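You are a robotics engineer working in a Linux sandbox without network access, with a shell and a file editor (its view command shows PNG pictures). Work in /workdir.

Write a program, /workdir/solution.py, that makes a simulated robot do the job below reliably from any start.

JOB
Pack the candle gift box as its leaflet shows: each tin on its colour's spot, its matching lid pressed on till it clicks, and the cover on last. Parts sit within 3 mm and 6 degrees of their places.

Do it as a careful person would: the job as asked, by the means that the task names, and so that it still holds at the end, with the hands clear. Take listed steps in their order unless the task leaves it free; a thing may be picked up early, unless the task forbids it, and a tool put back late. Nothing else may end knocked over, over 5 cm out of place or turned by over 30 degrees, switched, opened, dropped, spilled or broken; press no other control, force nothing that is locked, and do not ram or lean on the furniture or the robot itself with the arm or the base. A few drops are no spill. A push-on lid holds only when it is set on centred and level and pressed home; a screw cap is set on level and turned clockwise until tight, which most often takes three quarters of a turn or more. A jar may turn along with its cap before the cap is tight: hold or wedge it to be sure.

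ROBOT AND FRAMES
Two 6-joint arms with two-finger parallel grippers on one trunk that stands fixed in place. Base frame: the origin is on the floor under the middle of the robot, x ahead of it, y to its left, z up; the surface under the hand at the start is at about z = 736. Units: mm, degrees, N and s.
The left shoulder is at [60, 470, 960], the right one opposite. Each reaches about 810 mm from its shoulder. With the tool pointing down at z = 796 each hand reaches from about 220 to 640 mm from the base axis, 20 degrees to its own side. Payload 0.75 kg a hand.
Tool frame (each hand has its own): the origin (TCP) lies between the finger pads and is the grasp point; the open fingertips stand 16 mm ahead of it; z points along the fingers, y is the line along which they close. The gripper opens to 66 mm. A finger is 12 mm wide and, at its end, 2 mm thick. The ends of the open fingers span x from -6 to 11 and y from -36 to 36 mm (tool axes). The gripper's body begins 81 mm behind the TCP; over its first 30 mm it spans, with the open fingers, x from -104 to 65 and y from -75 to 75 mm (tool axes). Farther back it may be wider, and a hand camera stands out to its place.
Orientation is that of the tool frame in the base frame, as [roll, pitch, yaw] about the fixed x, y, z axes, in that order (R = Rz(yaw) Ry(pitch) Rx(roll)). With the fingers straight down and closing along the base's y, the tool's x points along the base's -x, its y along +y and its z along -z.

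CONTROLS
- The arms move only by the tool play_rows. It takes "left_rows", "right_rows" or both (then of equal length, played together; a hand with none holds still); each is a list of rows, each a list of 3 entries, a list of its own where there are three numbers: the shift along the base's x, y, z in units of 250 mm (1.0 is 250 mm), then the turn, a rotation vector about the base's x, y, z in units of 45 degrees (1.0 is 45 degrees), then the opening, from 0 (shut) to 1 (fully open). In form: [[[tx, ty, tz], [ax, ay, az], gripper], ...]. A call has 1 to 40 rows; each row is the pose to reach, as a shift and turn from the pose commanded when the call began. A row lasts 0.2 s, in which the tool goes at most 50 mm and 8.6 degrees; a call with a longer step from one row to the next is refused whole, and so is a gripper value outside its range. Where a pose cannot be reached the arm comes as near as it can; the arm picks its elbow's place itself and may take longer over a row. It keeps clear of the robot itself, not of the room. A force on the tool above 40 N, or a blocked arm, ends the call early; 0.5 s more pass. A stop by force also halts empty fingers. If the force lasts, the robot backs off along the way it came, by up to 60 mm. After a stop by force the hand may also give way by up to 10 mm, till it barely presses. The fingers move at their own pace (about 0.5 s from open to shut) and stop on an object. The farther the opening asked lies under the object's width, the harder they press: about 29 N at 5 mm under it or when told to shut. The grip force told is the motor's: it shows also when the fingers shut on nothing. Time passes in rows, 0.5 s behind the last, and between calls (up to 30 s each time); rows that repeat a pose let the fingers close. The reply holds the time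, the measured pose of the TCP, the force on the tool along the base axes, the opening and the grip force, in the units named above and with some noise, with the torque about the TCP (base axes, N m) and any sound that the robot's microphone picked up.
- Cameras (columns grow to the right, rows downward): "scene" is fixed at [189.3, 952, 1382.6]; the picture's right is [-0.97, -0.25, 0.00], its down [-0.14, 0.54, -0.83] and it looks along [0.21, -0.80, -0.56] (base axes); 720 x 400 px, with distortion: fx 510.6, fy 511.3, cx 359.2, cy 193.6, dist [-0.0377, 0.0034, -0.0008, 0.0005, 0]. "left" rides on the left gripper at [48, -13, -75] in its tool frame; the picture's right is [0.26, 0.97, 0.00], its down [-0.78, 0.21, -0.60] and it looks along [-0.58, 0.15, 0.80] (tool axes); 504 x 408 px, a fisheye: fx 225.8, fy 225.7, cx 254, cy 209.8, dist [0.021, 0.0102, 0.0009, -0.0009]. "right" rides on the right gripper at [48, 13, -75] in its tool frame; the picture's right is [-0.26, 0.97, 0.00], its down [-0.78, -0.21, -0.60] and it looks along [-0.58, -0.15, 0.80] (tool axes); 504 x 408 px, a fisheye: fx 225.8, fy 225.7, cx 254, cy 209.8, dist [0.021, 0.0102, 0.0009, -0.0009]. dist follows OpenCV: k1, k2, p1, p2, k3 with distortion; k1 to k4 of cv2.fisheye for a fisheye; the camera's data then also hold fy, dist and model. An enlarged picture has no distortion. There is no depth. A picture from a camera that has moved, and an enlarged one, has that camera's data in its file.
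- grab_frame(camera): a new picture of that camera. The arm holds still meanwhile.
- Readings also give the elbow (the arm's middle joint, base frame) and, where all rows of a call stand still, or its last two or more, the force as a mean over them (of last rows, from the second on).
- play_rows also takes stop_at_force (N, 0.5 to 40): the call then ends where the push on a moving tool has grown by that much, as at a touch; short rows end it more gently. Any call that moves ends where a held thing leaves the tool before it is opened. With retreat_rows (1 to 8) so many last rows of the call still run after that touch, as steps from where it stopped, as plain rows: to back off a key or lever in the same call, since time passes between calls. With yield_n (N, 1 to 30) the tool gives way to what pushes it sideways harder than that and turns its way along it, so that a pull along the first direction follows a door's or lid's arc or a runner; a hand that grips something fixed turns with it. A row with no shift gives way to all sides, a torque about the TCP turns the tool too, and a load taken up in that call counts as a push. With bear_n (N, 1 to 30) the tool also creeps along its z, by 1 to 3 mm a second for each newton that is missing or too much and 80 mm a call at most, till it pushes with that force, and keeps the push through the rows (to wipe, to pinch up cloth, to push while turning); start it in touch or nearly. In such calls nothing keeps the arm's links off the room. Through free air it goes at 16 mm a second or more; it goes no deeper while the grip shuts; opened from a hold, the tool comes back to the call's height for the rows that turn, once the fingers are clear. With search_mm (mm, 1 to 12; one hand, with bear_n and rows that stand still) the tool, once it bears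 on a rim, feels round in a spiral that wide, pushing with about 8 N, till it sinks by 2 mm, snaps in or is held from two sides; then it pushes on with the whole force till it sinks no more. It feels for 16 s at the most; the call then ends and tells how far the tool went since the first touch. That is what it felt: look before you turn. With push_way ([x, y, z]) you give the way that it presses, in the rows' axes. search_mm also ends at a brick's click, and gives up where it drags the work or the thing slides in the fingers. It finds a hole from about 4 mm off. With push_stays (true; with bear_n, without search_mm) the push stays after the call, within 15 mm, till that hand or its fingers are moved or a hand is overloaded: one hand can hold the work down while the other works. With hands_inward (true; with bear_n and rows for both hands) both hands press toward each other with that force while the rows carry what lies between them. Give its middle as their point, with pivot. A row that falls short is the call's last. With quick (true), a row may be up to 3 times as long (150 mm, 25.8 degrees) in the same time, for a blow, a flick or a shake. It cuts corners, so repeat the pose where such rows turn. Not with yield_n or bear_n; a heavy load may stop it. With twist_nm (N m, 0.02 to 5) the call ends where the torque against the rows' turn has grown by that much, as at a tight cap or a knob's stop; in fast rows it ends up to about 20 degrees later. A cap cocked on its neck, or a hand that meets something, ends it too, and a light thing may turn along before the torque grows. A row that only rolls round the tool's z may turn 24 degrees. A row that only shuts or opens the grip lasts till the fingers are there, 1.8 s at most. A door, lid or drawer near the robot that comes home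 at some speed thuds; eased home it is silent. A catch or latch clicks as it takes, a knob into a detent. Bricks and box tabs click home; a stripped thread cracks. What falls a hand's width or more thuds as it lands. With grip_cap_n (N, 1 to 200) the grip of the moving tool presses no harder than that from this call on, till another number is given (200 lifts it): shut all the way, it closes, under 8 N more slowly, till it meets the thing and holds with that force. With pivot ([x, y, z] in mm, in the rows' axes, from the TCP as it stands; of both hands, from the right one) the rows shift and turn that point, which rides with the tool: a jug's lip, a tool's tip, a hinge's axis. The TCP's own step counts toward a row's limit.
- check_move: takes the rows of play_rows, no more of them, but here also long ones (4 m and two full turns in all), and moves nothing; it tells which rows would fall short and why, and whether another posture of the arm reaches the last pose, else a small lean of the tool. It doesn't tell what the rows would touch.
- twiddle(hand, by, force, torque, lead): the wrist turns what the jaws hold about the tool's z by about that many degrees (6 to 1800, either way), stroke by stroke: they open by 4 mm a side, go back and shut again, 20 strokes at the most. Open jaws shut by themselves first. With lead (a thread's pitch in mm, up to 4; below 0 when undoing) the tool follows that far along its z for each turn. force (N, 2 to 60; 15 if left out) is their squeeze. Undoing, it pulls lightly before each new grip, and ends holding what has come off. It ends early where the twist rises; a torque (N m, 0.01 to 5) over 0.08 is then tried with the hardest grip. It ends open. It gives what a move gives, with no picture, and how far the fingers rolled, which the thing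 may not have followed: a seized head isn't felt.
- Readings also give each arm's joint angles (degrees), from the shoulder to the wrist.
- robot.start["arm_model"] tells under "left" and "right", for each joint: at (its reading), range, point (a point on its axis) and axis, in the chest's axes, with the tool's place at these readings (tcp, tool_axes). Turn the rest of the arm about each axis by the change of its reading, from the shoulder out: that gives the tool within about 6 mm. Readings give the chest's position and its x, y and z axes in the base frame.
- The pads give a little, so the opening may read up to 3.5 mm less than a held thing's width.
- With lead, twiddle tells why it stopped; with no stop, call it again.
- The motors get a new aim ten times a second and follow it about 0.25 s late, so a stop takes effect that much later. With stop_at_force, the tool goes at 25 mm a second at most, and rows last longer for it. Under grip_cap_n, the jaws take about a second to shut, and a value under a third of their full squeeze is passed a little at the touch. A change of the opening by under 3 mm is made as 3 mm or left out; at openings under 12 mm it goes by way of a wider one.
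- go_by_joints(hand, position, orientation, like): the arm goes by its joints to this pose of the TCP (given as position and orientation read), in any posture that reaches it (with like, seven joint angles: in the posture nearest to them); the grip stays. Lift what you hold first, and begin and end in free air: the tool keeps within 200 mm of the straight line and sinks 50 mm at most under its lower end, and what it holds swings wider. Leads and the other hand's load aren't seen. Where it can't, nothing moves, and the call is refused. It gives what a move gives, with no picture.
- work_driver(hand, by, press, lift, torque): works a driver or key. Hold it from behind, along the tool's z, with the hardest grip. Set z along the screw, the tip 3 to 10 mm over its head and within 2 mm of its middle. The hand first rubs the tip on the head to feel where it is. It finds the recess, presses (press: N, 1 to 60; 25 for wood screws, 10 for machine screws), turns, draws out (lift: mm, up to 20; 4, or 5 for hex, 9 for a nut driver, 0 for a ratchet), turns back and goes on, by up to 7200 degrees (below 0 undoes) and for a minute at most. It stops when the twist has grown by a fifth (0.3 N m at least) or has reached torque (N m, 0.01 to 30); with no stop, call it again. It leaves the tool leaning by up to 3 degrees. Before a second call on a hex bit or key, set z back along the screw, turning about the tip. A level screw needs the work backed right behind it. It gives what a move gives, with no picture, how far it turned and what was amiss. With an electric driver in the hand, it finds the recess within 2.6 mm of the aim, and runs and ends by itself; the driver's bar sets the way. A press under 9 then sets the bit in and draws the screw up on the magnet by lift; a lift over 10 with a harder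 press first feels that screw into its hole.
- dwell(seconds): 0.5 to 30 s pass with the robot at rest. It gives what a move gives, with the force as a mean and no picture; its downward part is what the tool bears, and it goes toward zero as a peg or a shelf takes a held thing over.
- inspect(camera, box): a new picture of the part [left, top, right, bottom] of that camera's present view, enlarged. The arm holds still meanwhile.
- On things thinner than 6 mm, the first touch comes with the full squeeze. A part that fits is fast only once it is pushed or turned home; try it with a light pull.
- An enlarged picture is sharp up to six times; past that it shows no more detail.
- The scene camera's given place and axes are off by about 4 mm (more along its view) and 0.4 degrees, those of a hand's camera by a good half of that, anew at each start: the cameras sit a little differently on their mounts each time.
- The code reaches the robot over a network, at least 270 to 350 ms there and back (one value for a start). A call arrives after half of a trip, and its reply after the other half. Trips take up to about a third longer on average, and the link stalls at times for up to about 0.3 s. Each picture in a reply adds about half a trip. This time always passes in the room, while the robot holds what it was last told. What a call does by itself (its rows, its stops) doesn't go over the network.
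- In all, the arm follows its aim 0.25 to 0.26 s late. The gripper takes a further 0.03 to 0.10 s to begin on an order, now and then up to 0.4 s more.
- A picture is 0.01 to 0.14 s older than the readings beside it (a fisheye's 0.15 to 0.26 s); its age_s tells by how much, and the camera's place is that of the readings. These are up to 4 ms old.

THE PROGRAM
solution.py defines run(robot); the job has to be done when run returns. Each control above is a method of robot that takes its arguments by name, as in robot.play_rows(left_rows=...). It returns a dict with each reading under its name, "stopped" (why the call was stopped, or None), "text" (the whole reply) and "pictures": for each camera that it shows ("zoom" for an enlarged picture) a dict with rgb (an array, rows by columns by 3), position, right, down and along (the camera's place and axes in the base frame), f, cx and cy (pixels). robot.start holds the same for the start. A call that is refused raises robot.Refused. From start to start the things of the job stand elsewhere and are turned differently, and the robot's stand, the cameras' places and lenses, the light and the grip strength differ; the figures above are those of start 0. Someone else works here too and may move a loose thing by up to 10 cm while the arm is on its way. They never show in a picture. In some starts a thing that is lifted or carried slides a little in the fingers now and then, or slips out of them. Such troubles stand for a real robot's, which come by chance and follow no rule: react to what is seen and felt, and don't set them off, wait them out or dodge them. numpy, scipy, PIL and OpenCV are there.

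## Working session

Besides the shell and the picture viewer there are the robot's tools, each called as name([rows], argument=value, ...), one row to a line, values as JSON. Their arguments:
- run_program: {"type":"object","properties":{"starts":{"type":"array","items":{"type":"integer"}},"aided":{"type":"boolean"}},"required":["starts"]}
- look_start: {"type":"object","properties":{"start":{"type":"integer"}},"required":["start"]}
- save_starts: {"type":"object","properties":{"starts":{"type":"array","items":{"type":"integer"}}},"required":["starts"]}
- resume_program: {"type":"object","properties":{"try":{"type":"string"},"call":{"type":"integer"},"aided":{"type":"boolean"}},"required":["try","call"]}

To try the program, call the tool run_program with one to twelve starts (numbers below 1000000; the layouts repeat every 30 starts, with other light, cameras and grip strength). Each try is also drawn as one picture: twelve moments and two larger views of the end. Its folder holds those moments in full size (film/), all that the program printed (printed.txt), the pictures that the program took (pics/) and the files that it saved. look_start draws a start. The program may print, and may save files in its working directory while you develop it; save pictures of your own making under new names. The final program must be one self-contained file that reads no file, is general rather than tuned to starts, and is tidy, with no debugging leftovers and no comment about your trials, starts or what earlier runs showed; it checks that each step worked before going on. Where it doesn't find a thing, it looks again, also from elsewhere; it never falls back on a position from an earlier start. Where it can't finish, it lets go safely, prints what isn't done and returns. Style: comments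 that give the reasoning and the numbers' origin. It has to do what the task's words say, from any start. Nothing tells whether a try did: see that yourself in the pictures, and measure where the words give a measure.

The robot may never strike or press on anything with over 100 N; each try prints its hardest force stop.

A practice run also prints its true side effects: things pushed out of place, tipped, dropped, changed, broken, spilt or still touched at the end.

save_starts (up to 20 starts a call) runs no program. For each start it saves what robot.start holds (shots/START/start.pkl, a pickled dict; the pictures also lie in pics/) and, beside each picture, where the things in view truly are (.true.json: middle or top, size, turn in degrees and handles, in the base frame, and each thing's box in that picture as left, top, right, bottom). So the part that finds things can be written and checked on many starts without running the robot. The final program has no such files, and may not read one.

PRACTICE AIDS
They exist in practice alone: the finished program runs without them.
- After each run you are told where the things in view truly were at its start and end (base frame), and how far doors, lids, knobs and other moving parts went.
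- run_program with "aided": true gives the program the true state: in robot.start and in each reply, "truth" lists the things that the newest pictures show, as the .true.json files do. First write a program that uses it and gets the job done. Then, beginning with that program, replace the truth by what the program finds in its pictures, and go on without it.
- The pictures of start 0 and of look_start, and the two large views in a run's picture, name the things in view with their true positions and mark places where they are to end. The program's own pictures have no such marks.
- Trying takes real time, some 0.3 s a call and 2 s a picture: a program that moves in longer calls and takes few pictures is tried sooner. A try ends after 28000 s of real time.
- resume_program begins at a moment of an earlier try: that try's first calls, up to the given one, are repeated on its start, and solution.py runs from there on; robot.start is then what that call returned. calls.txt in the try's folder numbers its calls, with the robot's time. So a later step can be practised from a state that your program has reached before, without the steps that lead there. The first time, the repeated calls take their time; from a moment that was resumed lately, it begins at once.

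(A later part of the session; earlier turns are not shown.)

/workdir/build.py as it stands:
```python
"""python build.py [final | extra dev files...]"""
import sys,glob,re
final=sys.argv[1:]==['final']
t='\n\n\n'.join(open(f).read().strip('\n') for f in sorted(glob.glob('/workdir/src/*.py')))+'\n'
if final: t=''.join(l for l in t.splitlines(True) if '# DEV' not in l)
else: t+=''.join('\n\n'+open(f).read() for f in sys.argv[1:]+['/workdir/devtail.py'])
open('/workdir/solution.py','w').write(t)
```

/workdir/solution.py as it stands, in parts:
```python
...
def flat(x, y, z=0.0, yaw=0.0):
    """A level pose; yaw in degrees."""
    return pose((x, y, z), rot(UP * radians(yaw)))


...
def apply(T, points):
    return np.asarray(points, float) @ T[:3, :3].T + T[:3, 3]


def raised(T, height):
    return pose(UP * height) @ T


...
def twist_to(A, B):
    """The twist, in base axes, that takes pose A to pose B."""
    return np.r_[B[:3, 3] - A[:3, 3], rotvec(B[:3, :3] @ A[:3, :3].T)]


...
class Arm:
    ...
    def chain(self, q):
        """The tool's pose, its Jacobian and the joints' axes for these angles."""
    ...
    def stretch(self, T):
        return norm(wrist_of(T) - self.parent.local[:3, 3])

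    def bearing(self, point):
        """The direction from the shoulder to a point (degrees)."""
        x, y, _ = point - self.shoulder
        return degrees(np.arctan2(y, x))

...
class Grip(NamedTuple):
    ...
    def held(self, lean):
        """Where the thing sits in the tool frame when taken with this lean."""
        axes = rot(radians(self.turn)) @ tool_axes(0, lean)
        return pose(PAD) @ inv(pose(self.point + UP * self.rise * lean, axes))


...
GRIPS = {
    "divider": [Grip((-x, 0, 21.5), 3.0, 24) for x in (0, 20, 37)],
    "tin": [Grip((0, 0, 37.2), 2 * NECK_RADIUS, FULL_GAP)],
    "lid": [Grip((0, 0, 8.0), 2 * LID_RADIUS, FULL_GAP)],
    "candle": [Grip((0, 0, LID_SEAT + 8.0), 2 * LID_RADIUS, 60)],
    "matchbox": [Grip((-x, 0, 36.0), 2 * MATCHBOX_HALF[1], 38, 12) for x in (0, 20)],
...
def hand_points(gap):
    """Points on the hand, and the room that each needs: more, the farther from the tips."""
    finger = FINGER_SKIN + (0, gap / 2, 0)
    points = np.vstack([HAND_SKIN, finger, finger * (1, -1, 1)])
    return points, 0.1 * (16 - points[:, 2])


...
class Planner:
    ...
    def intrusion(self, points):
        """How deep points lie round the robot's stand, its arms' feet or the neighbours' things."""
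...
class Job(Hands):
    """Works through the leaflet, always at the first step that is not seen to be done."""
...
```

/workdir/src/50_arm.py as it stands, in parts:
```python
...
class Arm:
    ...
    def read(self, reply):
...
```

run_program(starts=[70,72,121,109,137,63], aided=true)

```text
start 70: the program ran to its end; ended at 1937 s after 808 calls; force stops 0; side effects: none; picture: runs/029_start70/film.png
truly, at the start (base frame, mm): teal gift box middle [563.0, -393.0, 760.0], turned -130.0 degrees; long divider middle [659.0, -158.0, 762.0], turned -127.0 degrees; short divider middle [630.0, -136.0, 762.0], turned -127.0 degrees; short divider middle [601.0, -114.0, 762.0], turned -127.0 degrees; purple candle tin middle [475.0, -696.0, 764.0], turned -156.0 degrees; pink candle tin middle [278.0, -625.0, 764.0], turned -155.0 degrees; yellow candle tin middle [403.0, -745.0, 764.0], turned -145.0 degrees; green candle tin middle [394.0, -610.0, 764.0], turned -134.0 degrees; blue candle tin middle [477.0, -579.0, 764.0], turned -95.0 degrees; orange candle tin middle [341.0, -681.0, 764.0], turned -87.0 degrees; long matchbox middle [473.0, -257.0, 764.0], turned -143.0 degrees; teal box cover middle [750.0, -245.0, 772.0], turned -132.0 degrees; purple tin lid middle [333.0, -456.0, 750.0], turned -131.0 degrees; pink tin lid middle [336.0, -568.0, 750.0], turned -131.0 degrees; yellow tin lid middle [215.0, -573.0, 750.0], turned -129.0 degrees; green tin lid middle [413.0, -374.0, 750.0], turned -155.0 degrees
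truly, at the end (base frame, mm): teal gift box middle [561.0, -394.0, 760.0], turned -130.0 degrees; long divider middle [570.0, -383.0, 760.0], turned -130.0 degrees; short divider middle [550.0, -406.0, 760.0], turned 140.0 degrees; short divider middle [589.0, -360.0, 760.0], turned 140.0 degrees; purple candle tin middle [631.0, -357.0, 767.0], turned 179.0 degrees; pink candle tin middle [593.0, -402.0, 767.0], turned -120.0 degrees; yellow candle tin middle [554.0, -449.0, 767.0], turned -98.0 degrees; green candle tin middle [586.0, -317.0, 767.0], turned -87.0 degrees; blue candle tin middle [546.0, -364.0, 767.0], turned -77.0 degrees; orange candle tin middle [507.0, -410.0, 767.0], turned -52.0 degrees; long matchbox middle [473.0, -257.0, 764.0], turned -143.0 degrees; teal box cover middle [748.0, -214.0, 772.0], turned -131.0 degrees; purple tin lid middle [333.0, -456.0, 750.0], turned -131.0 degrees; pink tin lid middle [336.0, -568.0, 750.0], turned -131.0 degrees; yellow tin lid middle [215.0, -573.0, 750.0], turned -129.0 degrees; green tin lid middle [586.0, -317.0, 783.0], turned -154.0 degrees
Setback: the fingers did not close well on the yellow lid
Setback: the fingers did not close well on the yellow lid
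Setback: the fingers did not close well on the yellow lid
Setback: the fingers did not close well on the yellow lid
Setback: the fingers did not close well on the yellow lid
Setback: the fingers did not close well on the yellow lid
Setback: the fingers did not close well on the yellow lid
Setback: the fingers did not close well on the yellow lid
Setback: the fingers did not close well on the yellow lid
Setback: the fingers did not close well on the yellow lid
Setback: the fingers did not close well on the yellow lid
Setback: the fingers did not close well on the yellow lid
Not done: yellow lid, pink lid, purple lid, matchbox, cover
TRUE 15 [('yellow lid', (362.3, 0)), ('purple lid', (316.5, 0)), ('pink lid', (307.0, 0))] tilt 0
{'BLOCKED': 0, 'CENTRE': 0, 'FIND': 14, 'REFIT': 6, 'DRAW': 0}

start 72: the program ran to its end; ended at 1652 s after 848 calls; force stops 0; side effects: none; picture: runs/029_start72/film.png
truly, at the start (base frame, mm): teal gift box middle [566.0, -2.0, 749.0], turned -90.0 degrees; long divider middle [438.0, 202.0, 751.0], turned -93.0 degrees; short divider middle [402.0, 203.0, 751.0], turned -93.0 degrees; short divider middle [366.0, 205.0, 751.0], turned -93.0 degrees; purple candle tin middle [701.0, -275.0, 753.0], turned -116.0 degrees; pink candle tin middle [493.0, -355.0, 753.0], turned -117.0 degrees; yellow candle tin middle [758.0, -363.0, 753.0], turned -92.0 degrees; green candle tin middle [590.0, -275.0, 753.0], turned -85.0 degrees; blue candle tin middle [591.0, -179.0, 753.0], turned -59.0 degrees; orange candle tin middle [594.0, -356.0, 753.0], turned -44.0 degrees; long matchbox middle [444.0, 8.0, 753.0], turned -106.0 degrees; teal box cover middle [546.0, 235.0, 761.0], turned -90.0 degrees; purple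 tin lid middle [398.0, -190.0, 739.0], turned -86.0 degrees; pink tin lid middle [515.0, -260.0, 739.0], turned -90.0 degrees; yellow tin lid middle [415.0, -360.0, 739.0], turned -92.0 degrees; green tin lid middle [442.0, -100.0, 739.0], turned -92.0 degrees
truly, at the end (base frame, mm): teal gift box middle [568.0, 15.0, 749.0], turned -69.0 degrees; teal box cover middle [568.0, 15.0, 776.0], turned -68.0 degrees; red candle middle [310.0, 454.0, 792.0], turned -89.0 degrees; green candle middle [264.0, 453.0, 792.0], turned -89.0 degrees; blue candle middle [356.0, 455.0, 792.0], turned -89.0 degrees; yellow candle middle [402.0, 455.0, 792.0], turned -89.0 degrees; brass candle cup middle [309.0, 510.0, 753.0], turned -89.0 degrees; brass candle cup middle [263.0, 509.0, 753.0], turned -89.0 degrees; mould tube middle [398.0, -510.0, 767.0], turned -89.0 degrees; brass candle cup middle [355.0, 511.0, 753.0], turned -89.0 degrees; candle rack middle [357.0, 483.0, 742.0], turned -89.0 degrees; brass candle cup middle [401.0, 511.0, 753.0], turned -89.0 degrees; toadstool stem middle [454.0, 512.0, 771.0], turned -89.0 degrees; mould tube middle [476.0, -509.0, 767.0], turned -89.0 degrees; red tip plug middle [399.0, -589.0, 744.0], turned -89.0 degrees; red tip plug middle [477.0, -588.0, 744.0], turned -89.0 degrees
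Setback: something is in the left hand's way
The gift box is packed.
TRUE 16 [('blue lid', (210.3, 0)), ('pink lid', (1.9, 0)), ('green lid', (1.8, 0))] tilt 0
{'BLOCKED': 0, 'CENTRE': 4, 'FIND': 5, 'REFIT': 1, 'DRAW': 2}

start 121: the program ran to its end; ended at 1754 s after 866 calls; force stops 0; side effects: none; picture: runs/029_start121/film.png
truly, at the start (base frame, mm): teal gift box middle [594.0, 16.0, 760.0], turned -93.0 degrees; long divider middle [500.0, 274.0, 762.0], turned -98.0 degrees; short divider middle [465.0, 279.0, 762.0], turned -98.0 degrees; short divider middle [429.0, 284.0, 762.0], turned -98.0 degrees; purple candle tin middle [712.0, -238.0, 764.0], turned -146.0 degrees; pink candle tin middle [491.0, -311.0, 764.0], turned -116.0 degrees; yellow candle tin middle [711.0, -332.0, 764.0], turned -92.0 degrees; green candle tin middle [600.0, -231.0, 764.0], turned -81.0 degrees; blue candle tin middle [603.0, -149.0, 764.0], turned -63.0 degrees; orange candle tin middle [579.0, -323.0, 764.0], turned -51.0 degrees; long matchbox middle [478.0, 86.0, 764.0], turned -68.0 degrees; teal box cover middle [609.0, 271.0, 772.0], turned -92.0 degrees; purple tin lid middle [398.0, -125.0, 750.0], turned -100.0 degrees; pink tin lid middle [496.0, -218.0, 750.0], turned -90.0 degrees; yellow tin lid middle [399.0, -293.0, 750.0], turned -97.0 degrees; green tin lid middle [481.0, -36.0, 750.0], turned -101.0 degrees
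truly, at the end (base frame, mm): teal gift box middle [595.0, 17.0, 760.0], turned -73.0 degrees; teal box cover middle [596.0, 16.0, 787.0], turned -73.0 degrees; green candle middle [314.0, 514.0, 803.0], turned -93.0 degrees; red candle middle [360.0, 512.0, 803.0], turned -93.0 degrees; blue candle middle [406.0, 509.0, 803.0], turned -93.0 degrees; mould tube middle [382.0, -456.0, 778.0], turned -93.0 degrees; brass candle cup middle [317.0, 570.0, 764.0], turned -93.0 degrees; yellow candle middle [452.0, 507.0, 803.0], turned -93.0 degrees; brass candle cup middle [363.0, 568.0, 764.0], turned -93.0 degrees; red tip plug middle [378.0, -535.0, 754.0], turned -93.0 degrees; candle rack middle [408.0, 537.0, 753.0], turned -93.0 degrees; brass candle cup middle [409.0, 565.0, 764.0], turned -93.0 degrees; mould tube middle [460.0, -460.0, 778.0], turned -93.0 degrees; brass candle cup middle [455.0, 563.0, 764.0], turned -93.0 degrees; red tip plug middle [456.0, -539.0, 754.0], turned -93.0 degrees; toadstool stem middle [508.0, 560.0, 782.0], turned -93.0 degrees
The gift box is packed.
TRUE 16 [('blue lid', (2.1, 0)), ('blue tin', (1.9, 0)), ('yellow lid', (1.7, 0))] tilt 0
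{'BLOCKED': 0, 'CENTRE': 0, 'FIND': 7, 'REFIT': 0, 'DRAW': 3}

start 109: the program ran to its end; ended at 1074 s after 568 calls; force stops 0; side effects: none; picture: runs/029_start109/film.png
truly, at the start (base frame, mm): teal gift box middle [286.0, 844.0, 765.0], turned -45.0 degrees; long divider middle [54.0, 897.0, 768.0], turned -55.0 degrees; short divider middle [25.0, 877.0, 768.0], turned -55.0 degrees; short divider middle [-5.0, 857.0, 768.0], turned -55.0 degrees; purple candle tin middle [539.0, 697.0, 769.0], turned -89.0 degrees; pink candle tin middle [476.0, 515.0, 769.0], turned -68.0 degrees; yellow candle tin middle [604.0, 646.0, 769.0], turned -49.0 degrees; green candle tin middle [475.0, 634.0, 769.0], turned -34.0 degrees; blue candle tin middle [402.0, 709.0, 769.0], turned 2.0 degrees; orange candle tin middle [535.0, 575.0, 769.0], turned 0.0 degrees; long matchbox middle [199.0, 746.0, 770.0], turned -36.0 degrees; teal box cover middle [120.0, 1006.0, 777.0], turned -45.0 degrees; purple tin lid middle [288.0, 578.0, 756.0], turned -49.0 degrees; pink tin lid middle [420.0, 571.0, 756.0], turned -43.0 degrees; yellow tin lid middle [413.0, 440.0, 756.0], turned -49.0 degrees; green tin lid middle [251.0, 654.0, 756.0], turned -35.0 degrees
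truly, at the end (base frame, mm): teal gift box middle [285.0, 845.0, 765.0], turned -44.0 degrees; teal box cover middle [285.0, 845.0, 792.0], turned -44.0 degrees; mould tube middle [512.0, 338.0, 784.0], turned -45.0 degrees; mould tube middle [567.0, 393.0, 784.0], turned -45.0 degrees; mould tube middle [621.0, 449.0, 784.0], turned -45.0 degrees; red tip plug middle [568.0, 282.0, 760.0], turned -45.0 degrees; red tip plug middle [623.0, 338.0, 760.0], turned -45.0 degrees; mould tube middle [676.0, 504.0, 784.0], turned -45.0 degrees
The gift box is packed.
TRUE 15 [('purple tin', (1.8, 0)), ('matchbox', (1.7, 0)), ('pink tin', (1.5, 0))] tilt 0
{'BLOCKED': 2, 'CENTRE': 0, 'FIND': 1, 'REFIT': 1, 'DRAW': 0}

start 137: the program ran to its end; ended at 1469 s after 741 calls; force stops 0; side effects: none; picture: runs/029_start137/film.png
truly, at the start (base frame, mm): teal gift box middle [564.0, -6.0, 760.0], turned -80.0 degrees; long divider middle [493.0, 239.0, 763.0], turned -85.0 degrees; short divider middle [457.0, 236.0, 763.0], turned -85.0 degrees; short divider middle [421.0, 233.0, 763.0], turned -85.0 degrees; purple candle tin middle [709.0, -243.0, 765.0], turned -125.0 degrees; pink candle tin middle [549.0, -341.0, 765.0], turned -108.0 degrees; yellow candle tin middle [770.0, -322.0, 765.0], turned -80.0 degrees; green candle tin middle [626.0, -250.0, 765.0], turned -74.0 degrees; blue candle tin middle [618.0, -166.0, 765.0], turned -57.0 degrees; orange candle tin middle [643.0, -334.0, 765.0], turned -36.0 degrees; long matchbox middle [433.0, 58.0, 765.0], turned -87.0 degrees; teal box cover middle [597.0, 263.0, 772.0], turned -85.0 degrees; purple tin lid middle [456.0, -184.0, 751.0], turned -90.0 degrees; pink tin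 lid middle [533.0, -261.0, 751.0], turned -84.0 degrees; yellow tin lid middle [474.0, -361.0, 751.0], turned -85.0 degrees; green tin lid middle [430.0, -52.0, 751.0], turned -77.0 degrees
truly, at the end (base frame, mm): teal gift box middle [543.0, 22.0, 760.0], turned -90.0 degrees; teal box cover middle [543.0, 22.0, 787.0], turned -90.0 degrees; red candle middle [307.0, 456.0, 804.0], turned -85.0 degrees; green candle middle [261.0, 453.0, 804.0], turned -85.0 degrees; blue candle middle [353.0, 460.0, 804.0], turned -85.0 degrees; yellow candle middle [399.0, 464.0, 804.0], turned -85.0 degrees; brass candle cup middle [302.0, 512.0, 764.0], turned -85.0 degrees; brass candle cup middle [257.0, 508.0, 764.0], turned -85.0 degrees; brass candle cup middle [348.0, 516.0, 764.0], turned -85.0 degrees; candle rack middle [352.0, 488.0, 754.0], turned -85.0 degrees; brass candle cup middle [394.0, 520.0, 764.0], turned -85.0 degrees; mould tube middle [461.0, -499.0, 779.0], turned -85.0 degrees; toadstool stem middle [447.0, 525.0, 782.0], turned -85.0 degrees; red tip plug middle [468.0, -578.0, 755.0], turned -85.0 degrees; toadstool hat middle [215.0, 677.0, 756.0], turned -85.0 degrees; mould tube middle [539.0, -492.0, 779.0], turned -85.0 degrees
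The gift box is packed.
TRUE 15 [('green tin', (2.1, 0)), ('green lid', (2.1, 0)), ('long divider', (1.1, 0))] tilt 0
{'BLOCKED': 0, 'CENTRE': 1, 'FIND': 5, 'REFIT': 0, 'DRAW': 1}

start 63: the program ran to its end; ended at 1372 s after 706 calls; force stops 0; side effects: none; picture: runs/029_start63/film.png
truly, at the start (base frame, mm): teal gift box middle [522.0, 144.0, 766.0], turned -100.0 degrees; long divider middle [479.0, 384.0, 769.0], turned -96.0 degrees; short divider middle [443.0, 387.0, 769.0], turned -96.0 degrees; short divider middle [407.0, 391.0, 769.0], turned -96.0 degrees; purple candle tin middle [614.0, -130.0, 771.0], turned -136.0 degrees; pink candle tin middle [438.0, -197.0, 771.0], turned -119.0 degrees; yellow candle tin middle [683.0, -220.0, 771.0], turned -92.0 degrees; green candle tin middle [530.0, -122.0, 771.0], turned -85.0 degrees; blue candle tin middle [533.0, -41.0, 771.0], turned -69.0 degrees; orange candle tin middle [522.0, -205.0, 771.0], turned -51.0 degrees; long matchbox middle [382.0, 212.0, 771.0], turned -78.0 degrees; teal box cover middle [593.0, 391.0, 778.0], turned -95.0 degrees; purple tin lid middle [378.0, -15.0, 757.0], turned -86.0 degrees; pink tin lid middle [441.0, -120.0, 757.0], turned -98.0 degrees; yellow tin lid middle [343.0, -194.0, 757.0], turned -88.0 degrees; green tin lid middle [391.0, 67.0, 757.0], turned -103.0 degrees
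truly, at the end (base frame, mm): teal gift box middle [521.0, 144.0, 766.0], turned -100.0 degrees; teal box cover middle [521.0, 144.0, 794.0], turned -100.0 degrees; red tip plug middle [315.0, -415.0, 761.0], turned -96.0 degrees; brass wing nut middle [286.0, -551.0, 760.0], turned -84.0 degrees; mould tube middle [323.0, -336.0, 785.0], turned -96.0 degrees; red tip plug middle [392.0, -423.0, 761.0], turned -96.0 degrees; mould tube middle [400.0, -344.0, 785.0], turned -96.0 degrees; yellow candle middle [438.0, 622.0, 810.0], turned -96.0 degrees; mould stand middle [369.0, -629.0, 807.0], turned -96.0 degrees; divider rack middle [438.0, 388.0, 756.0], turned -95.0 degrees; red tip plug middle [470.0, -430.0, 761.0], turned -96.0 degrees; mould tube middle [478.0, -352.0, 785.0], turned -96.0 degrees; candle rack middle [396.0, 654.0, 760.0], turned -96.0 degrees; red tip plug middle [548.0, -438.0, 761.0], turned -96.0 degrees; pouring plate middle [493.0, -642.0, 766.0], turned -96.0 degrees; mould tube middle [555.0, -360.0, 785.0], turned -96.0 degrees
The gift box is packed.
TRUE 15 [('matchbox', (1.6, 0)), ('orange tin', (1.5, 0)), ('pink tin', (1.1, 0))] tilt 0
{'BLOCKED': 0, 'CENTRE': 0, 'FIND': 5, 'REFIT': 7, 'DRAW': 0}
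```

```bash
cd /workdir; grep -n "yellow lid" runs/029_start70/notes.txt | head -14 | cut -c1-220; grep -c . runs/029_start70/notes.txt; n=$(grep -n "MOVE yellow lid" runs/029_start70/notes.txt | head -1 | cut -d: -f1); sed -n "$n,$((n+45))p" runs/029_start70/notes.txt | cut -c1-260
```

```text
1:[0 0s]  look left 2.2s jump [0. 0. 0. 0. 0. 0.]  missed [] unknown ['box', 'cover', 'leaflet', 'rack', 'matchbox', 'orange lid', 'blue lid', 'green lid', 'yellow lid', 'pink lid', 'purple lid', 'orange tin', 'blue tin'
3:[0 0s] FOUND [('orange lid', (46, 0.95)), ('blue lid', (39, 1.0)), ('green lid', (38, 1.0)), ('yellow lid', (41, 0.95)), ('pink lid', (45, 1.0)), ('purple lid', (37, 1.0)), ('orange tin', (37, 0.81)), ('green tin', (35
6:[4 14s]  look right 3.2s jump [-11.7 6. 2.1 0.8 -1.3 -1. ] err [-27. -4.4] spread 1.5 dz -0.2 missed [('box', 28, 0.07), ('orange lid', 27, 0.0), ('blue lid', 34, 0.0), ('yellow lid', 45, 0.0), ('yellow tin', 41, 0.29)
10:[8 32s]  look right 2.2s jump [-5.2 -3.3 9. -1.1 -2.5 1.4] err [-27.8 -10.7] spread 1.4 dz 0.1 missed [('green lid', 41, 0.0), ('yellow lid', 55, 0.01), ('yellow tin', 43, 0.0)] unknown ['cover', 'leaflet', 'blue tin'
435:[369 716s] PLAN yellow lid 9.77 ('right', 0, 'yellow tin', array([ 552.84, -446.37]), 0)
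436:[369 716s] MOVE yellow lid 9.77 yellow tin 0
474:[398 773s] gripped yellow lid 0.00 [ 13.45 -8.54 -58.95 -1.66 -3.23 0.13] [-0.4 1. -1.2]
475:[398 773s] TROUBLE the fingers did not close well on the yellow lid
476:[399 774s] FIND yellow lid [ 214.76 -570.31 750.73]
479:[401 777s] FALLEN yellow lid 1 0.68 (array([ 214.61, -571.03, 749.27]), 5.30)
494:[403 780s] FALLEN yellow lid 1 0.59 (array([ 214.63, -570.91, 750.49]), 1.20)
495:[403 780s] ADOPT yellow lid (43, 0.83) [ 214.36 -570.85 0.03] 2.52
496:[403 780s] PLAN yellow lid 9.72 ('right', 0, 'yellow tin', array([ 552.9 , -446.17]), 0)
497:[403 780s] MOVE yellow lid 9.72 yellow tin 0
1018
[369 716s] MOVE yellow lid 9.77 yellow tin 0
[371 722s]  look right 0.1s jump [ 0.9 0. 0.4 0.1 -0. -0. ] err [0. 2.6] spread 0.7 dz 0.8 missed []
[372 725s] TEXT ["right hand out of reach, approached as far as the arm can: row 4 (row 4: the arm would meet the robot's body; short by 10.0 mm and 0.0 degrees)"]
[373 725s]  look right 0.1s jump [ 0.2 -0.2 0.2 -0. -0. -0. ] err [-0.2 2.7] spread 0.7 dz 0.8 missed []
[373 725s]  settle 0 [-0.05 0.39 -8.04 0.25 -0.15 0. ]
[374 727s] TEXT ["right hand out of reach, approached as far as the arm can: row 4 (row 4: the arm would meet the robot's body; short by 4.0 mm and 0.0 degrees)"]
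[374 727s]  settle 1 [ 0. -0.35 -8.43 -0.07 -0.12 -0.03]
[375 729s] TEXT ["right hand out of reach, approached as far as the arm can: row 6 (row 6: the arm would meet the robot's body; short by 3.0 mm and 0.0 degrees)"]
[375 729s]  settle 2 [-0.27 -3.06 -8.76 -0.43 -0.15 -0.24]
[376 731s]  settle 3 [-1.15 -0.75 -8.43 0.07 -0.07 -0.73]
[377 733s]  settle 4 [-0.93 -1.82 -8.66 -0.24 -0.02 -0.53]
[378 736s]  settle 5 [-0.46 -1.96 -9.45 -0.25 -0.01 -0.54]
[379 738s]  settle 6 [-0.27 -1.06 -9.45 -0.25 -0.01 -0.34]
[380 740s]  settle 7 [ 1.1 -2.3 -9.41 -0.41 -0.49 -0.36]
[381 742s]  settle 8 [ 0.2 -2.04 -10.03 -0.36 -0.18 -0.35]
[382 744s]  settle 9 [ 0.29 -1.74 -10.23 -0.36 -0.17 -0.35]
[383 746s]  settle 10 [ 1.59 -2.78 -10.09 -0.39 -0.62 -0.47]
[384 747s] TEXT ["right hand out of reach, approached as far as the arm can: row 3 (row 3: the arm would meet the robot's body; short by 6.0 mm and 0.0 degrees)"]
[384 747s]  settle 0 [ 2.96 -3.9 -27.25 -0.66 -1.03 -0.7 ]
[385 749s] TEXT ["right hand out of reach, approached as far as the arm can: row 4 (row 4: the arm would meet the robot's body; short by 3.0 mm and 0.0 degrees)"]
[385 749s]  settle 1 [ 3.98 -4.37 -28.14 -0.86 -1.15 -0.52]
[386 751s]  settle 2 [ 5.46 -3.7 -30.36 -0.66 -1.5 -0.25]
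[387 753s]  settle 3 [ 5.48 -2.88 -31.47 -0.78 -1.29 -0.36]
[388 756s]  settle 4 [ 5.45 -4.04 -32.22 -0.56 -1.67 -0.48]
[389 757s] TEXT ["right hand out of reach, approached as far as the arm can: row 5 (row 5: the arm would meet the robot's body; short by 3.0 mm and 0.0 degrees)"]
[389 757s]  settle 5 [ 6.08 -3.6 -34.92 -0.84 -1.48 -0.5 ]
[390 760s]  settle 6 [ 5.72 -5.96 -37.21 -0.98 -1.65 -0.83]
[391 761s] TEXT ["right hand out of reach, approached as far as the arm can: row 4 (row 4: the arm would meet the robot's body; short by 3.0 mm and 0.0 degrees)"]
[391 761s]  settle 7 [ 7.26 -6.45 -37.68 -1.13 -1.9 -0.75]
[392 763s]  settle 8 [ 7.21 -6.67 -40.26 -1.04 -1.84 -0.67]
[393 765s]  settle 9 [ 8.15 -6.02 -42.9 -0.92 -1.92 -0.31]
[394 766s] TEXT ["right hand out of reach, approached as far as the arm can: row 1 (row 1: the arm would meet the robot's body; short by 32.0 mm and 2.0 degrees)"]
[394 766s]  settle 10 [ 10.6 -7.72 -49.11 -1.28 -2.37 -0.8 ]
[395 768s] TEXT ["right hand out of reach, approached as far as the arm can: row 4 (row 4: the arm would meet the robot's body; short by 5.0 mm and 0.0 degrees)"]
[395 768s]  settle 11 [ 10.72 -8.64 -53.48 -1.59 -2.55 -0.46]
[396 770s] TEXT ["right hand out of reach, approached as far as the arm can: row 4 (row 4: the arm would meet the robot's body; short by 4.0 mm and 0.0 degrees)"]
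[396 770s]  settle 12 [ 11.36 -8.57 -56.91 -1.48 -2.85 -0.52]
[397 771s] TEXT ["right hand out of reach, approached as far as the arm can: row 1 (row 1: the arm would meet the robot's body; short by 24.0 mm and 2.0 degrees)"]
[398 773s] gripped yellow lid 0.00 [ 13.45 -8.54 -58.95 -1.66 -3.23 0.13] [-0.4 1. -1.2]
[398 773s] TROUBLE the fingers did not close well on the yellow lid
[399 774s] FIND yellow lid [ 214.76 -570.31 750.73]
[401 777s]  look right 0.1s jump [-0.4 0.2 -0.2 0. 0. -0. ] err [-0.7 2.5] spread 0.7 dz 0.8 missed []
[401 777s]  fits [0.68]
[401 777s] FALLEN yellow lid 1 0.68 (array([ 214.61, -571.03, 749.27]), 5.30)
[403 780s]  look right 0.1s jump [ 0.1 0. 0.2 -0. -0. -0. ] err [-0.8 2.5] spread 0.9 dz 0.8 missed []
[403 780s]  fits [0.57]
```

```bash
cd /workdir && for r in 70 72 121 109 137 63; do echo == $r; grep -E "FIND|REFIT|TROUBLE|DRAW" runs/029_start$r/notes.txt | head -14 | cut -c1-110; n=$(grep -n "PLAN" runs/029_start$r/notes.txt | head -1 | cut -d: -f1);  sed -n "$n,$((n+4))p" runs/029_start$r/notes.txt | grep look | head -1| cut -c1-200; done
```

```text
== 70
[10 39s] REFIT 2 [('blue lid', (38, 0.0), (52, 1.0))]
[14 48s] REFIT 2 [('purple lid', (45, 0.0), (64, 1.0))]
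[16 54s] REFIT 2 [('leaflet', (59, 0.13), (53, 0.68))]
[29 87s] REFIT 2 [('orange lid', (33, 0.08), (28, 0.92))]
[31 90s] FIND leaflet [ 697.92 -541.04 875.08]
[33 101s] FIND yellow tin [ 404.15 -744. 763.48]
[35 105s] FIND purple tin [ 0. 0. 763.51]
[46 144s] REFIT 2 [('cover', (195, 0.00), (243, 0.98))]
[135 316s] REFIT 2 [('purple tin', (25, 0.39), (25, 0.65))]
[398 773s] TROUBLE the fingers did not close well on the yellow lid
[399 774s] FIND yellow lid [ 214.76 -570.31 750.73]
[435 869s] TROUBLE the fingers did not close well on the yellow lid
[436 871s] FIND yellow lid [ 214.51 -570.61 750.79]
[472 982s] TROUBLE the fingers did not close well on the yellow lid
[46 144s]  look right 0.4s jump [-0.4 0.1 0.1 0. 0. 0. ] err [-0. 2.2] spread 0.5 dz -0.3 missed []
== 72
[10 31s] REFIT 2 [('cover', (201, 0.00), (172, 0.86))]
[60 135s] FIND pink tin [ 484.59 -359.28 752.95]
[62 141s] DRAW first short divider [-18. 31.18 0. 0. -0. -11. ] 5.05
[75 189s] FIND pink tin [ 484.05 -359.23 752.99]
[140 306s] FIND purple tin [ 693.55 -281.84 753.08]
[142 312s] DRAW cover [ 18.26 -13.46 -0. 0. -0. 31.74] 5.92
[154 350s] FIND pink tin [ 483.85 -359.37 753.08]
[317 658s] FIND purple tin [ 693.52 -281.5 753.48]
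[648 1284s] TROUBLE something is in the left hand's way
[33 90s]  look left 0.2s jump [-0.6 0.1 -0.8 -0.1 -0.1 -0. ] err [-5.4 -4.8] spread 3.1 dz 0.3 missed []
== 121
[31 79s] DRAW long divider [ 0. 18. 0. 0. -0. 21.] 6.39
[43 125s] FIND green tin [ 600.96 -230.16 763.88]
[46 136s] FIND yellow tin [ 712.69 -331.21 763.92]
[76 188s] FIND green tin [ 600.5 -229.88 764.09]
[79 199s] DRAW first short divider [ -0.99 0.16 -0. -0. 0. -20.71] 13.81
[97 254s] FIND pink tin [ 491.14 -310.16 764.11]
[133 323s] FIND purple tin [ 712.88 -237.03 764.09]
[169 397s] DRAW cover [ -1.55 -17.97 0. -0. 0. 21.62] 13.41
[181 433s] FIND green tin [ 600.07 -231.34 764. ]
[278 612s] FIND purple tin [ 713.16 -237. 764.14]
[34 103s]  look left 0.9s jump [-1.1 -0. 0.4 0. -0. 0.1] err [1. 0.6] spread 1.0 dz 0.1 missed [('pink tin', 32, 0.36)]
== 109
[16 51s] REFIT 2 [('leaflet', (25, 0.29), (12, 1.0))]
[31 88s] FIND rack [ 23.94 875.77 753.68]
[35 101s]  look left 0.3s jump [-0.2 -0. -0.2 0. 0.1 -0. ] err [-0.5 -1.1] spread 0.4 dz -1.4 missed []
== 137
[62 145s] FIND purple tin [ 704.81 -250.57 763.62]
[65 156s] DRAW first short divider [-18. 31.18 0. -0. -0. -11. ] 6.91
[81 222s] FIND pink tin [ 543.44 -346.66 763.69]
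[234 504s] FIND pink tin [ 543. -346.41 764.06]
[464 942s] FIND orange tin [512.66 -28.89 768.48]
[676 1343s] FIND pink tin [570.64 31.14 768.66]
[33 94s]  look left 0.4s jump [-0.9 0.4 -0.5 -0.1 0.1 -0. ] err [-1.4 -4.8] spread 4.9 dz -1.1 missed []
== 63
[8 29s] REFIT 2 [('cover', (116, 0.00), (117, 0.88))]
[10 36s] REFIT 2 [('box', (35, 0.04), (26, 0.63))]
[16 53s] REFIT 2 [('rack', (262, 0.18), (274, 0.87))]
[16 53s] REFIT 2 [('cover', (276, 0.01), (316, 0.96))]
[33 102s] REFIT 2 [('blue tin', (28, 0.36), (28, 0.60))]
[60 147s] FIND purple tin [ 610.13 -133.8 768.19]
[65 164s] REFIT 2 [('rack', (347, 0.00), (365, 0.96))]
[163 344s] FIND purple tin [ 609.38 -134.37 768.27]
[301 612s] FIND purple tin [ 609.7 -134.82 768.48]
[474 938s] FIND rack [435.34 386.19 754.41]
[662 1288s] REFIT 2 [('matchbox', (98, 0.40), (99, 0.70))]
[668 1296s] FIND pink tin [549.07 147.57 773.5 ]
[33 102s]  look left 1.2s jump [-0.4 -0.5 -0. -0. -0. 0. ] err [-3.6 -2.9] spread 2.5 dz -2.5 missed [('pink tin', 27, 0.32), ('purple tin', 29, 0.25)]
```

```bash
cd /workdir && cat > sq.sh <<'E'
for d in runs/$1_*; do python - $d <<'P'
import sys,re,numpy as np
L=open(sys.argv[1]+'/notes.txt').read().split('\n');i=next(k for k,l in enumerate(L) if 'PLAN' in l)
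v=np.array([[float(x) for x in m.groups()] for l in L[i:] if (m:=re.search(r'spread (\S+) dz (\S+)',l))])
j=[np.linalg.norm([float(x) for x in m.group(1).split()[:3]]) for l in L[i:] if (m:=re.search(r'jump \[(.*?)\]',l))]
print(sys.argv[1],L[i][:12],'spread first10',v[:10,0].mean().round(1),'10-60',v[10:60,0].mean().round(1),'max',v[:60,0].max(),'dz',v[0,1],v[10,1],v[40,1],'maxjump',np.round(max(j),1),'FIND',sum('] FIND' in l for l in L),'REFIT',sum('] REFIT' in l for l in L[i:]))
P
done
E
bash sq.sh 022; bash sq.sh 029; sed -n 1,400p src/65_scene.py
```

```text
runs/022_start61 [26 66s] PLA spread first10 0.7 10-60 0.8 max 1.5 dz 0.5 0.1 0.4 maxjump 1.6 FIND 4 REFIT 0
runs/022_start62 [26 67s] PLA spread first10 0.7 10-60 1.0 max 2.0 dz 0.8 0.3 0.0 maxjump 1.5 FIND 4 REFIT 0
runs/022_start64 [35 101s] PL spread first10 1.3 10-60 2.0 max 3.6 dz -1.0 -1.0 -1.0 maxjump 1.4 FIND 4 REFIT 0
runs/022_start65 [31 88s] PLA spread first10 1.7 10-60 1.6 max 2.7 dz -1.5 -1.4 -1.0 maxjump 1.4 FIND 2 REFIT 0
runs/022_start67 [26 64s] PLA spread first10 0.8 10-60 1.0 max 1.8 dz -0.1 -0.8 -0.8 maxjump 1.5 FIND 2 REFIT 1
runs/022_start68 [26 67s] PLA spread first10 1.1 10-60 1.0 max 2.2 dz -1.1 -1.2 -0.9 maxjump 2.7 FIND 3 REFIT 1
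runs/022_start69 [26 69s] PLA spread first10 0.8 10-60 0.8 max 1.4 dz 0.1 0.3 0.0 maxjump 2.2 FIND 8 REFIT 0
runs/022_start77 [26 68s] PLA spread first10 3.4 10-60 3.2 max 6.2 dz 0.3 0.4 0.4 maxjump 1.5 FIND 2 REFIT 2
runs/029_start109 [33 98s] PLA spread first10 0.7 10-60 1.3 max 2.0 dz -1.4 -1.4 -1.3 maxjump 1.4 FIND 1 REFIT 0
runs/029_start121 [31 79s] PLA spread first10 1.1 10-60 0.9 max 1.5 dz 0.1 0.3 0.2 maxjump 1.3 FIND 7 REFIT 0
runs/029_start137 [31 82s] PLA spread first10 3.2 10-60 3.7 max 6.4 dz -1.1 -1.1 -0.8 maxjump 1.7 FIND 5 REFIT 0
runs/029_start63 [31 91s] PLA spread first10 1.2 10-60 1.7 max 2.8 dz -2.5 -2.6 -2.5 maxjump 1.6 FIND 5 REFIT 3
runs/029_start70 [44 136s] PL spread first10 0.6 10-60 0.8 max 2.1 dz -0.3 -0.1 0.3 maxjump 1.0 FIND 14 REFIT 2
runs/029_start72 [31 78s] PLA spread first10 1.9 10-60 2.4 max 4.3 dz 0.3 0.2 0.3 maxjump 1.6 FIND 5 REFIT 0
# ---------------------------------------------------------------- keeping track

# A thing counts as seen when this share of its foretold edges is there. Tins mirror
# and carry print, and card differs little from the wooden rack, so less is asked of them.
SEEN_SHARE = {"tin": 0.45, "candle": 0.45, "lid": 0.6, "divider": 0.3, "matchbox": 0.42, "leaflet": 0.4}
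USUAL_SHARE = 0.5
SHADED = 0.7    # times that share is asked of a thing in the shadow of a hand and its load
# The same for a fallen thing: wrong poses reach a share of 0.25 to 0.4, the right one 0.55 to 0.9.
POSSIBLE, LIKELY, SURE = 0.33, 0.47, 0.62
FIXED = np.zeros(6)
IN_RACK = spread(0.7, 0.3, 0.2, 1, 0, 0.1)  # a divider's play in its groove
DRIFT = spread(0.15, 0.15, 0, 0, 0, 0.05)   # of a thing on the table, from picture to picture


def standing(body):
    """The doubt about a thing that stands on the table; round ones have no turn."""
    return spread(4, 4, 0, 0, 0, 0 if body.colour else 2.5)


def anyhow(body):
    """The doubt about a thing that may lie any way."""
    return spread(3, 3, 3, 4, 4, 0) if body.colour else spread(3, 3, 3, 3, 2, 2)


def borne_out(body, report, points=12, rigour=1.0):
    count, share = report.get(body, (0, 0))
    return count >= points and share >= rigour * SEEN_SHARE.get(body.kind, USUAL_SHARE)


class Scene:
    """The arms, the kit and the estimate, kept up to date picture by picture."""

    def __init__(self, robot):
        self.robot, self.world = robot, World()
        self.table = self.world.table
        self.arms = {hand: Arm(robot, self.world, hand) for hand in HANDS}
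        self.things = []
        self.box = self.thing("box", "box", box_solids())
        self.box.tops = {c: BOX_FLOOR for c in COLOURS}     # the height at which each colour shows
        self.cover = self.thing("cover", "cover", cover_solids())
        self.leaflet = self.thing("leaflet", "leaflet", leaflet_solids())
        self.rack = self.thing("rack", "rack", rack_solids())
        self.matchbox = self.thing("matchbox", "matchbox", matchbox_solids())
        self.lids = {c: self.thing(c + " lid", "lid", lid_solids(c), c) for c in COLOURS}
        self.tins = {c: self.thing(c + " tin", "tin", tin_solids(c), c) for c in COLOURS}
        short = divider_solids(SHORT_HALF, [0], (14, DIVIDER_HEIGHT))
        self.dividers = [
            self.thing("long divider", "divider", divider_solids(LONG_HALF, both(PITCH / 2), (0, 13.5))),
            self.thing("first short divider", "divider", short),
            self.thing("second short divider", "divider", short)]
        for divider, y in zip(self.dividers, RACK_SLOTS):
            self.world.put(divider, self.rack, IN_RACK, flat(0, y, RACK_FLOOR))
        self.report = {}
        self.leaflet.worth = 3      # only an obstacle, and only roughly modelled
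        # Till the arms are calibrated the filter is kept several times looser, so that an
        # early error cannot lock in. The pictures are kept to be fitted all at once.
        self.prior, self.album = self.world.cov.copy(), []
        self.world.slop, self.drift = 6 * SLOP, 8 * DRIFT

    def thing(self, name, kind, solids, colour=None):
        body = self.world.add(name, solids, self.table, np.eye(4), FIXED)
        body.kind, body.colour, body.known = kind, colour, False
        self.things.append(body)
        return body

    def packed(self, body):
        """A tin hides its spot, and any part darkens its compartment."""
        if body.colour and self.box.tops[body.colour] == BOX_FLOOR:
            self.box.tops[body.colour] = BOX_FLOOR + TIN_TOP
            self.box.solids.append(shade_solid(*SPOTS[body.colour], PITCH / 2, PITCH / 2))

    def closed(self, tin, lid):
        """Once a lid has clicked, it and its tin are one thing: a candle."""
        self.things.remove(lid)
        lid.known, tin.kind = False, "candle"
        tin.shape(tin.solids + lid_solids(lid.colour, LID_SEAT))

    def seen(self, body, rigour=1.0):
        """Whether the last picture bore out where the body is thought to be."""
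        if body.parent is self.rack:    # it may lean by 10 degrees; the fingers will right it
            return self.seen(self.rack, rigour)
        return borne_out(body, self.report, 12, rigour) or any(
            borne_out(tin, self.report, 25) for tin in self.tins.values() if tin.parent is body)

    def missed(self, body):
        return body in self.things and self.report.get(body, (0, 0))[0] >= 25 and body.worth > 0 and not self.seen(body)

    def take(self, arm, data):
        picture = Picture(arm, data)
        arm.refine(picture.read @ inv(arm.mount))
        picture.postures = {each: each.q for each in self.arms.values()}
        return picture

    def look(self, arm):
        """Take a picture with a hand's camera and bring the estimate up to date."""
        return self.digest(self.take(arm, self.robot.grab_frame(camera=arm.hand)["pictures"][arm.hand]))

    def peer(self, arm, points):
        """The same with an enlarged picture of some points far off; nothing is searched for."""
        wide = Picture(arm, self.robot.start["pictures"][arm.hand])
        pixels = wide.project(apply(inv(arm.lens.pose), points))
        half = np.clip(np.ptp(pixels, axis=0).max() / 2 + 12, 55, 150)
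        middle = np.clip((pixels.min(0) + pixels.max(0)) / 2, half, np.array(wide.rgb.shape[1::-1]) - half)
        box = [int(v) for v in np.r_[middle - half, middle + half]]
        picture = self.take(arm, self.robot.inspect(camera=arm.hand, box=box)["pictures"]["zoom"])
        return self.digest(picture, search=False)

    def calibrate(self):
        """Fit the arms' errors and the layout to all pictures so far, afresh."""
        world = self.world
        start = world.shifted * (np.diag(self.prior) > 0)
        world.cov, world.slop, self.drift = self.prior.copy(), SLOP, DRIFT
        for body in self.things:
            if body.known and body.parent is self.table:
                world.loosen(body, 20 * body.play)
        self.report = world.observe(self.album, (8, 5, 3, 2, 1.5), start)
        self.album = None

    def digest(self, picture, search=True):
        world = self.world
        if self.album is not None:
            self.album.append(picture)
            world.loosen(picture.arm.lens, spread(1, 1, 1, 0, 0, 0))
        for body in self.things:
            if body.known and body.parent in (self.table, self.box) and body.kind != "divider":
                world.loosen(body, self.drift * (body.play > 0))
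        before = world.snapshot()
        self.report = world.observe([picture])
        # What carries other things comes first: they may only have moved along with it.
        for rank in (True, False):
            nudged = [b for b in self.things if self.missed(b) and b.play.any()
                      and (b in (self.box, self.rack)) == rank and not self.missed(b.parent)]
            if nudged:
                before = self.refit(picture, nudged, before, 2)
        slid = [arm.held for arm in self.arms.values() if self.missed(arm.held)]
        before = self.refit(picture, slid, before, 4)
        if search:
            wanted = [b for b in self.things if b.kind != "divider" and b.parent is self.table
                      and not self.seen(b) and (b.astray or self.missed(b) or not b.known)]
            # Big things first: they steady the estimate, and they hide the spots and the
            # drawings that could be taken for tins or lids.
            places = {}
            for group in ([b for b in wanted if not b.colour], [b for b in wanted if b.colour]):
                if group:
                    self.seek(picture, group, places, before)
            for body in self.things:
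                body.astray = self.missed(body) or body.astray and not self.seen(body)
        picture.camera = picture.arm.lens.pose
        return picture

    def refit(self, picture, group, before, freedom):
        """Fit again with these bodies free to have shifted; keep that for those it helps."""
        world, now = self.world, self.world.snapshot()
        while group:
            world.restore(before)
            for body in group:
                world.loosen(body, freedom * body.play)
            loose = world.snapshot()
            report = world.observe([picture], (12 * freedom, 8, 3, 2))
            helped = [b for b in group if borne_out(b, report) and report[b][1] > self.report[b][1] + 0.2]
            if helped == group:
                note('REFIT', freedom, [(b.name, self.report[b], report[b]) for b in group])  # DEV
                self.report = report
                return loose
            group = helped
        world.restore(now)
        return before

    def gauge(self, body, pictures):
        """Where on its parent pictures put a body that is left free, or None if nowhere."""
        now = self.world.snapshot()
        self.world.loosen(body, anyhow(body))
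        report = self.world.observe(pictures, (20, 8, 3, 2))
        local = body.local
        self.world.restore(now)
        note('  gauge', report.get(body), tw(twist_to(np.eye(4), inv(body.local) @ local)))  # DEV
        return local if borne_out(body, report) else None

    def seek(self, picture, group, places, before):
        """Search for these bodies, and fit the picture again with those that prove true."""
        world, lens = self.world, picture.arm.lens
        old = {body: self.report[body][1] if self.missed(body) else 0 for body in group}
        now, middle = world.snapshot(), (self.box if self.box.known else lens).pose[:3, 3]
        for body in group:
            body.known = False
        picture.camera = lens.pose
        search = Search(world, picture, middle)
        fresh = {body: search.find(body, [b for b in self.things if b.colour == body.colour and b is not body])
                 for body in group}
        fresh = {body: inv(lens.pose) @ self.table.pose @ local
                 for body, local in fresh.items() if local is not None and self.has_room(body, local)}
        world.restore(now)
        while fresh:
            world.restore(before)
            for body, in_view in {**places, **fresh}.items():
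                self.introduce(body, lens.pose, in_view)
            report = world.observe([picture])
            false = [b for b in fresh if not borne_out(b, report) or report[b][1] < old[b] + 0.1]
            if not false:
                self.report = report
                places.update(fresh)
                note('FOUND', [(b.name, report[b]) for b in fresh])  # DEV
                return
            for body in false:
                del fresh[body]
        world.restore(now)

    def seek_fallen(self, body, pictures, hints, least):
        """Search for a body that may lie any way up, or on others; gives a pose or None.

        The hints and its paints propose poses, and the share of its edges that are found decides.
        """
        world, now = self.world, self.world.snapshot()

        def proposals():
            yield from hints
            body.known = False
            yield from [T for score, T in find_fallen(world, body, pictures)[:10] if score > 0.15]

        def fit(T):
            world.put(body, self.table, anyhow(body), inv(self.table.pose) @ T)
            world.observe(pictures, (16, 6, 3, 2))
            counts, shares = np.transpose([world.observe([p], (2,)).get(body, (0, 0)) for p in pictures])
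            share, T = counts @ shares / (counts.sum() + 20), body.pose
            possible = share > SURE or not self.overlaps(body)
            world.restore(now)
            return share * possible, T

        best = (least, None)
        for proposal in proposals():
            fits = [fit(proposal)]
            if body.kind == "tin" and fits[0][0] > POSSIBLE:    # its label fits either way up
                fits.append(fit(fits[0][1] @ upended(np.mean(LABEL))))
            note('  fits', [round(f[0], 2) for f in fits])  # DEV
            best = max(best, *fits, key=lambda each: each[0])
            if best[0] > SURE:
                break
        world.restore(now)
        note('FALLEN', body.name, len(pictures), best[0], best[1] is not None and (apply(best[1], body.middle), tilt_of(best[1])))  # DEV
        return best[1]

    def overlaps(self, body):
        """Whether a body's edges run well inside some other thing."""
        points = apply(body.pose, np.vstack([solid.edges(np.full(3, 1e3))[0] for solid in body.solids]))
        return any(solid.distance(apply(inv(other.pose), points)).min() < -6
                   for other in self.things if other is not body and other.known and not other.astray
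                   for solid in other.solids if solid.name not in ("shade", "blind"))

    def adopt(self, body, T, pictures):
        """Take a pose for the body's, and fit it to the pictures that it came from."""
        self.world.put(body, self.table, anyhow(body), inv(self.table.pose) @ T)
        self.report = self.world.observe(pictures, (6, 3, 2))
        if body is self.matchbox and self.upside_down(pictures):
            body.local = body.local @ upended(MATCHBOX_HEIGHT / 2)
        T, body.upset = body.local, False
        note('ADOPT', body.name, self.report.get(body), T[:3, 3], tilt_of(T))  # DEV
        if tilt_of(T) < 4 and T[2, 3] < 1.5:
            self.world.put(body, self.table, standing(body), flat(*T[:2, 3], 0, yaw_of(T)))

    def upside_down(self, pictures):
        """Both narrow sides of the matchbox are brown; only its lettering tells which is the top.

        The large letters darken the third of four even bands on its broad faces. A third
        difference picks that out from the shading. If no face shows, the upper side is the top.
        """
        T = self.matchbox.pose
        evidence = 0.03 * T[2, 2]
        for picture in pictures:
            eye, camera = picture.camera[:3, 3], inv(picture.camera)
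            facing = unit(eye - apply(T, self.matchbox.middle)) @ T[:3, 1]
            bands = apply(T, [grid(range(-38, 39), [np.sign(facing) * MATCHBOX_HALF[1]], z)
                              for z in np.linspace(10, 32, 4)])
            sight = bands.reshape(-1, 3) - eye
            shown = (self.world.cast(eye, unit(sight))[0] > norm(sight, axis=1) - 1).reshape(4, -1).all(0)
            light = np.log(picture.colours(picture.project(apply(camera, bands)))[..., 0] + 1)
            evidence += abs(facing) * np.mean((-1, 3, -3, 1) @ light * shown)
            note('PRINT', facing, shown.mean(), np.mean((-1, 3, -3, 1) @ light * shown))  # DEV
        return evidence < 0

    def has_room(self, body, local):
        """A tin or lid cannot stand on the table where something else does."""
        foot = apply(self.table.pose @ local, [5 * UP])
        return not body.colour or all(other.bounds.distance(apply(inv(other.pose), foot))[0] > 5
                                      for other in self.things if other.known and other.parent is self.table)

    def introduce(self, body, camera, in_view):
        """Stand a body on the table where the camera's line of sight to its top leads."""
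        T, top = inv(self.table.pose) @ camera @ in_view, probes(body)[0][2].mean(0)
        eye = apply(inv(self.table.pose), camera[:3, 3])
        ray = apply(T, top) - eye
        place = eye + ray * (top[2] - eye[2]) / ray[2] - apply(flat(0, 0, 0, yaw_of(T)), top)
        self.world.put(body, self.table, standing(body), flat(*place[:2], 0, yaw_of(T)))
        body.upset = self.album is None and body.kind in GRIPS
```

```bash
cd /workdir && cat > tmp/probe2.py <<'E'
def run(robot):
    J=Job(robot);a=J.arms['right'];out=[]
    def ok(T):
        c=a.chain(a.q)[0];rows=[]
        for P in (raised(T,120),raised(T,40),raised(T,20),T):
            t=twist_to(a.command,P);rows.append([(t[:3]/250).tolist(),(degrees(t[3:])/45).tolist(),1.0])
        r=robot.check_move(right_rows=rows)['text'];out.append(r)
        return 'B' if "body" in r else 's' if 'short by' in r else '.'
    g=GRIPS['lid'][0]
    for p in ((215,-573),(190,-540),(240,-470),(260,-560)):
        for lean in (0,20):
            s='';m=''
            for d in range(-135,136,22):
                P=np.array([*p,743.]);T=flat(*P,a.bearing(P)+d)@inv(g.held(lean))
                s+=f'  {ok(T)}';m+=f'{J.planner.intrusion(apply(T,hand_points(66)[0])):3.0f}'
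            print(p,lean,round(a.stretch(T)));print(s);print(m)
    print(out[0][:300])
E
python build.py final && cat tmp/probe2.py >> solution.py
```

```text
(no output)
```

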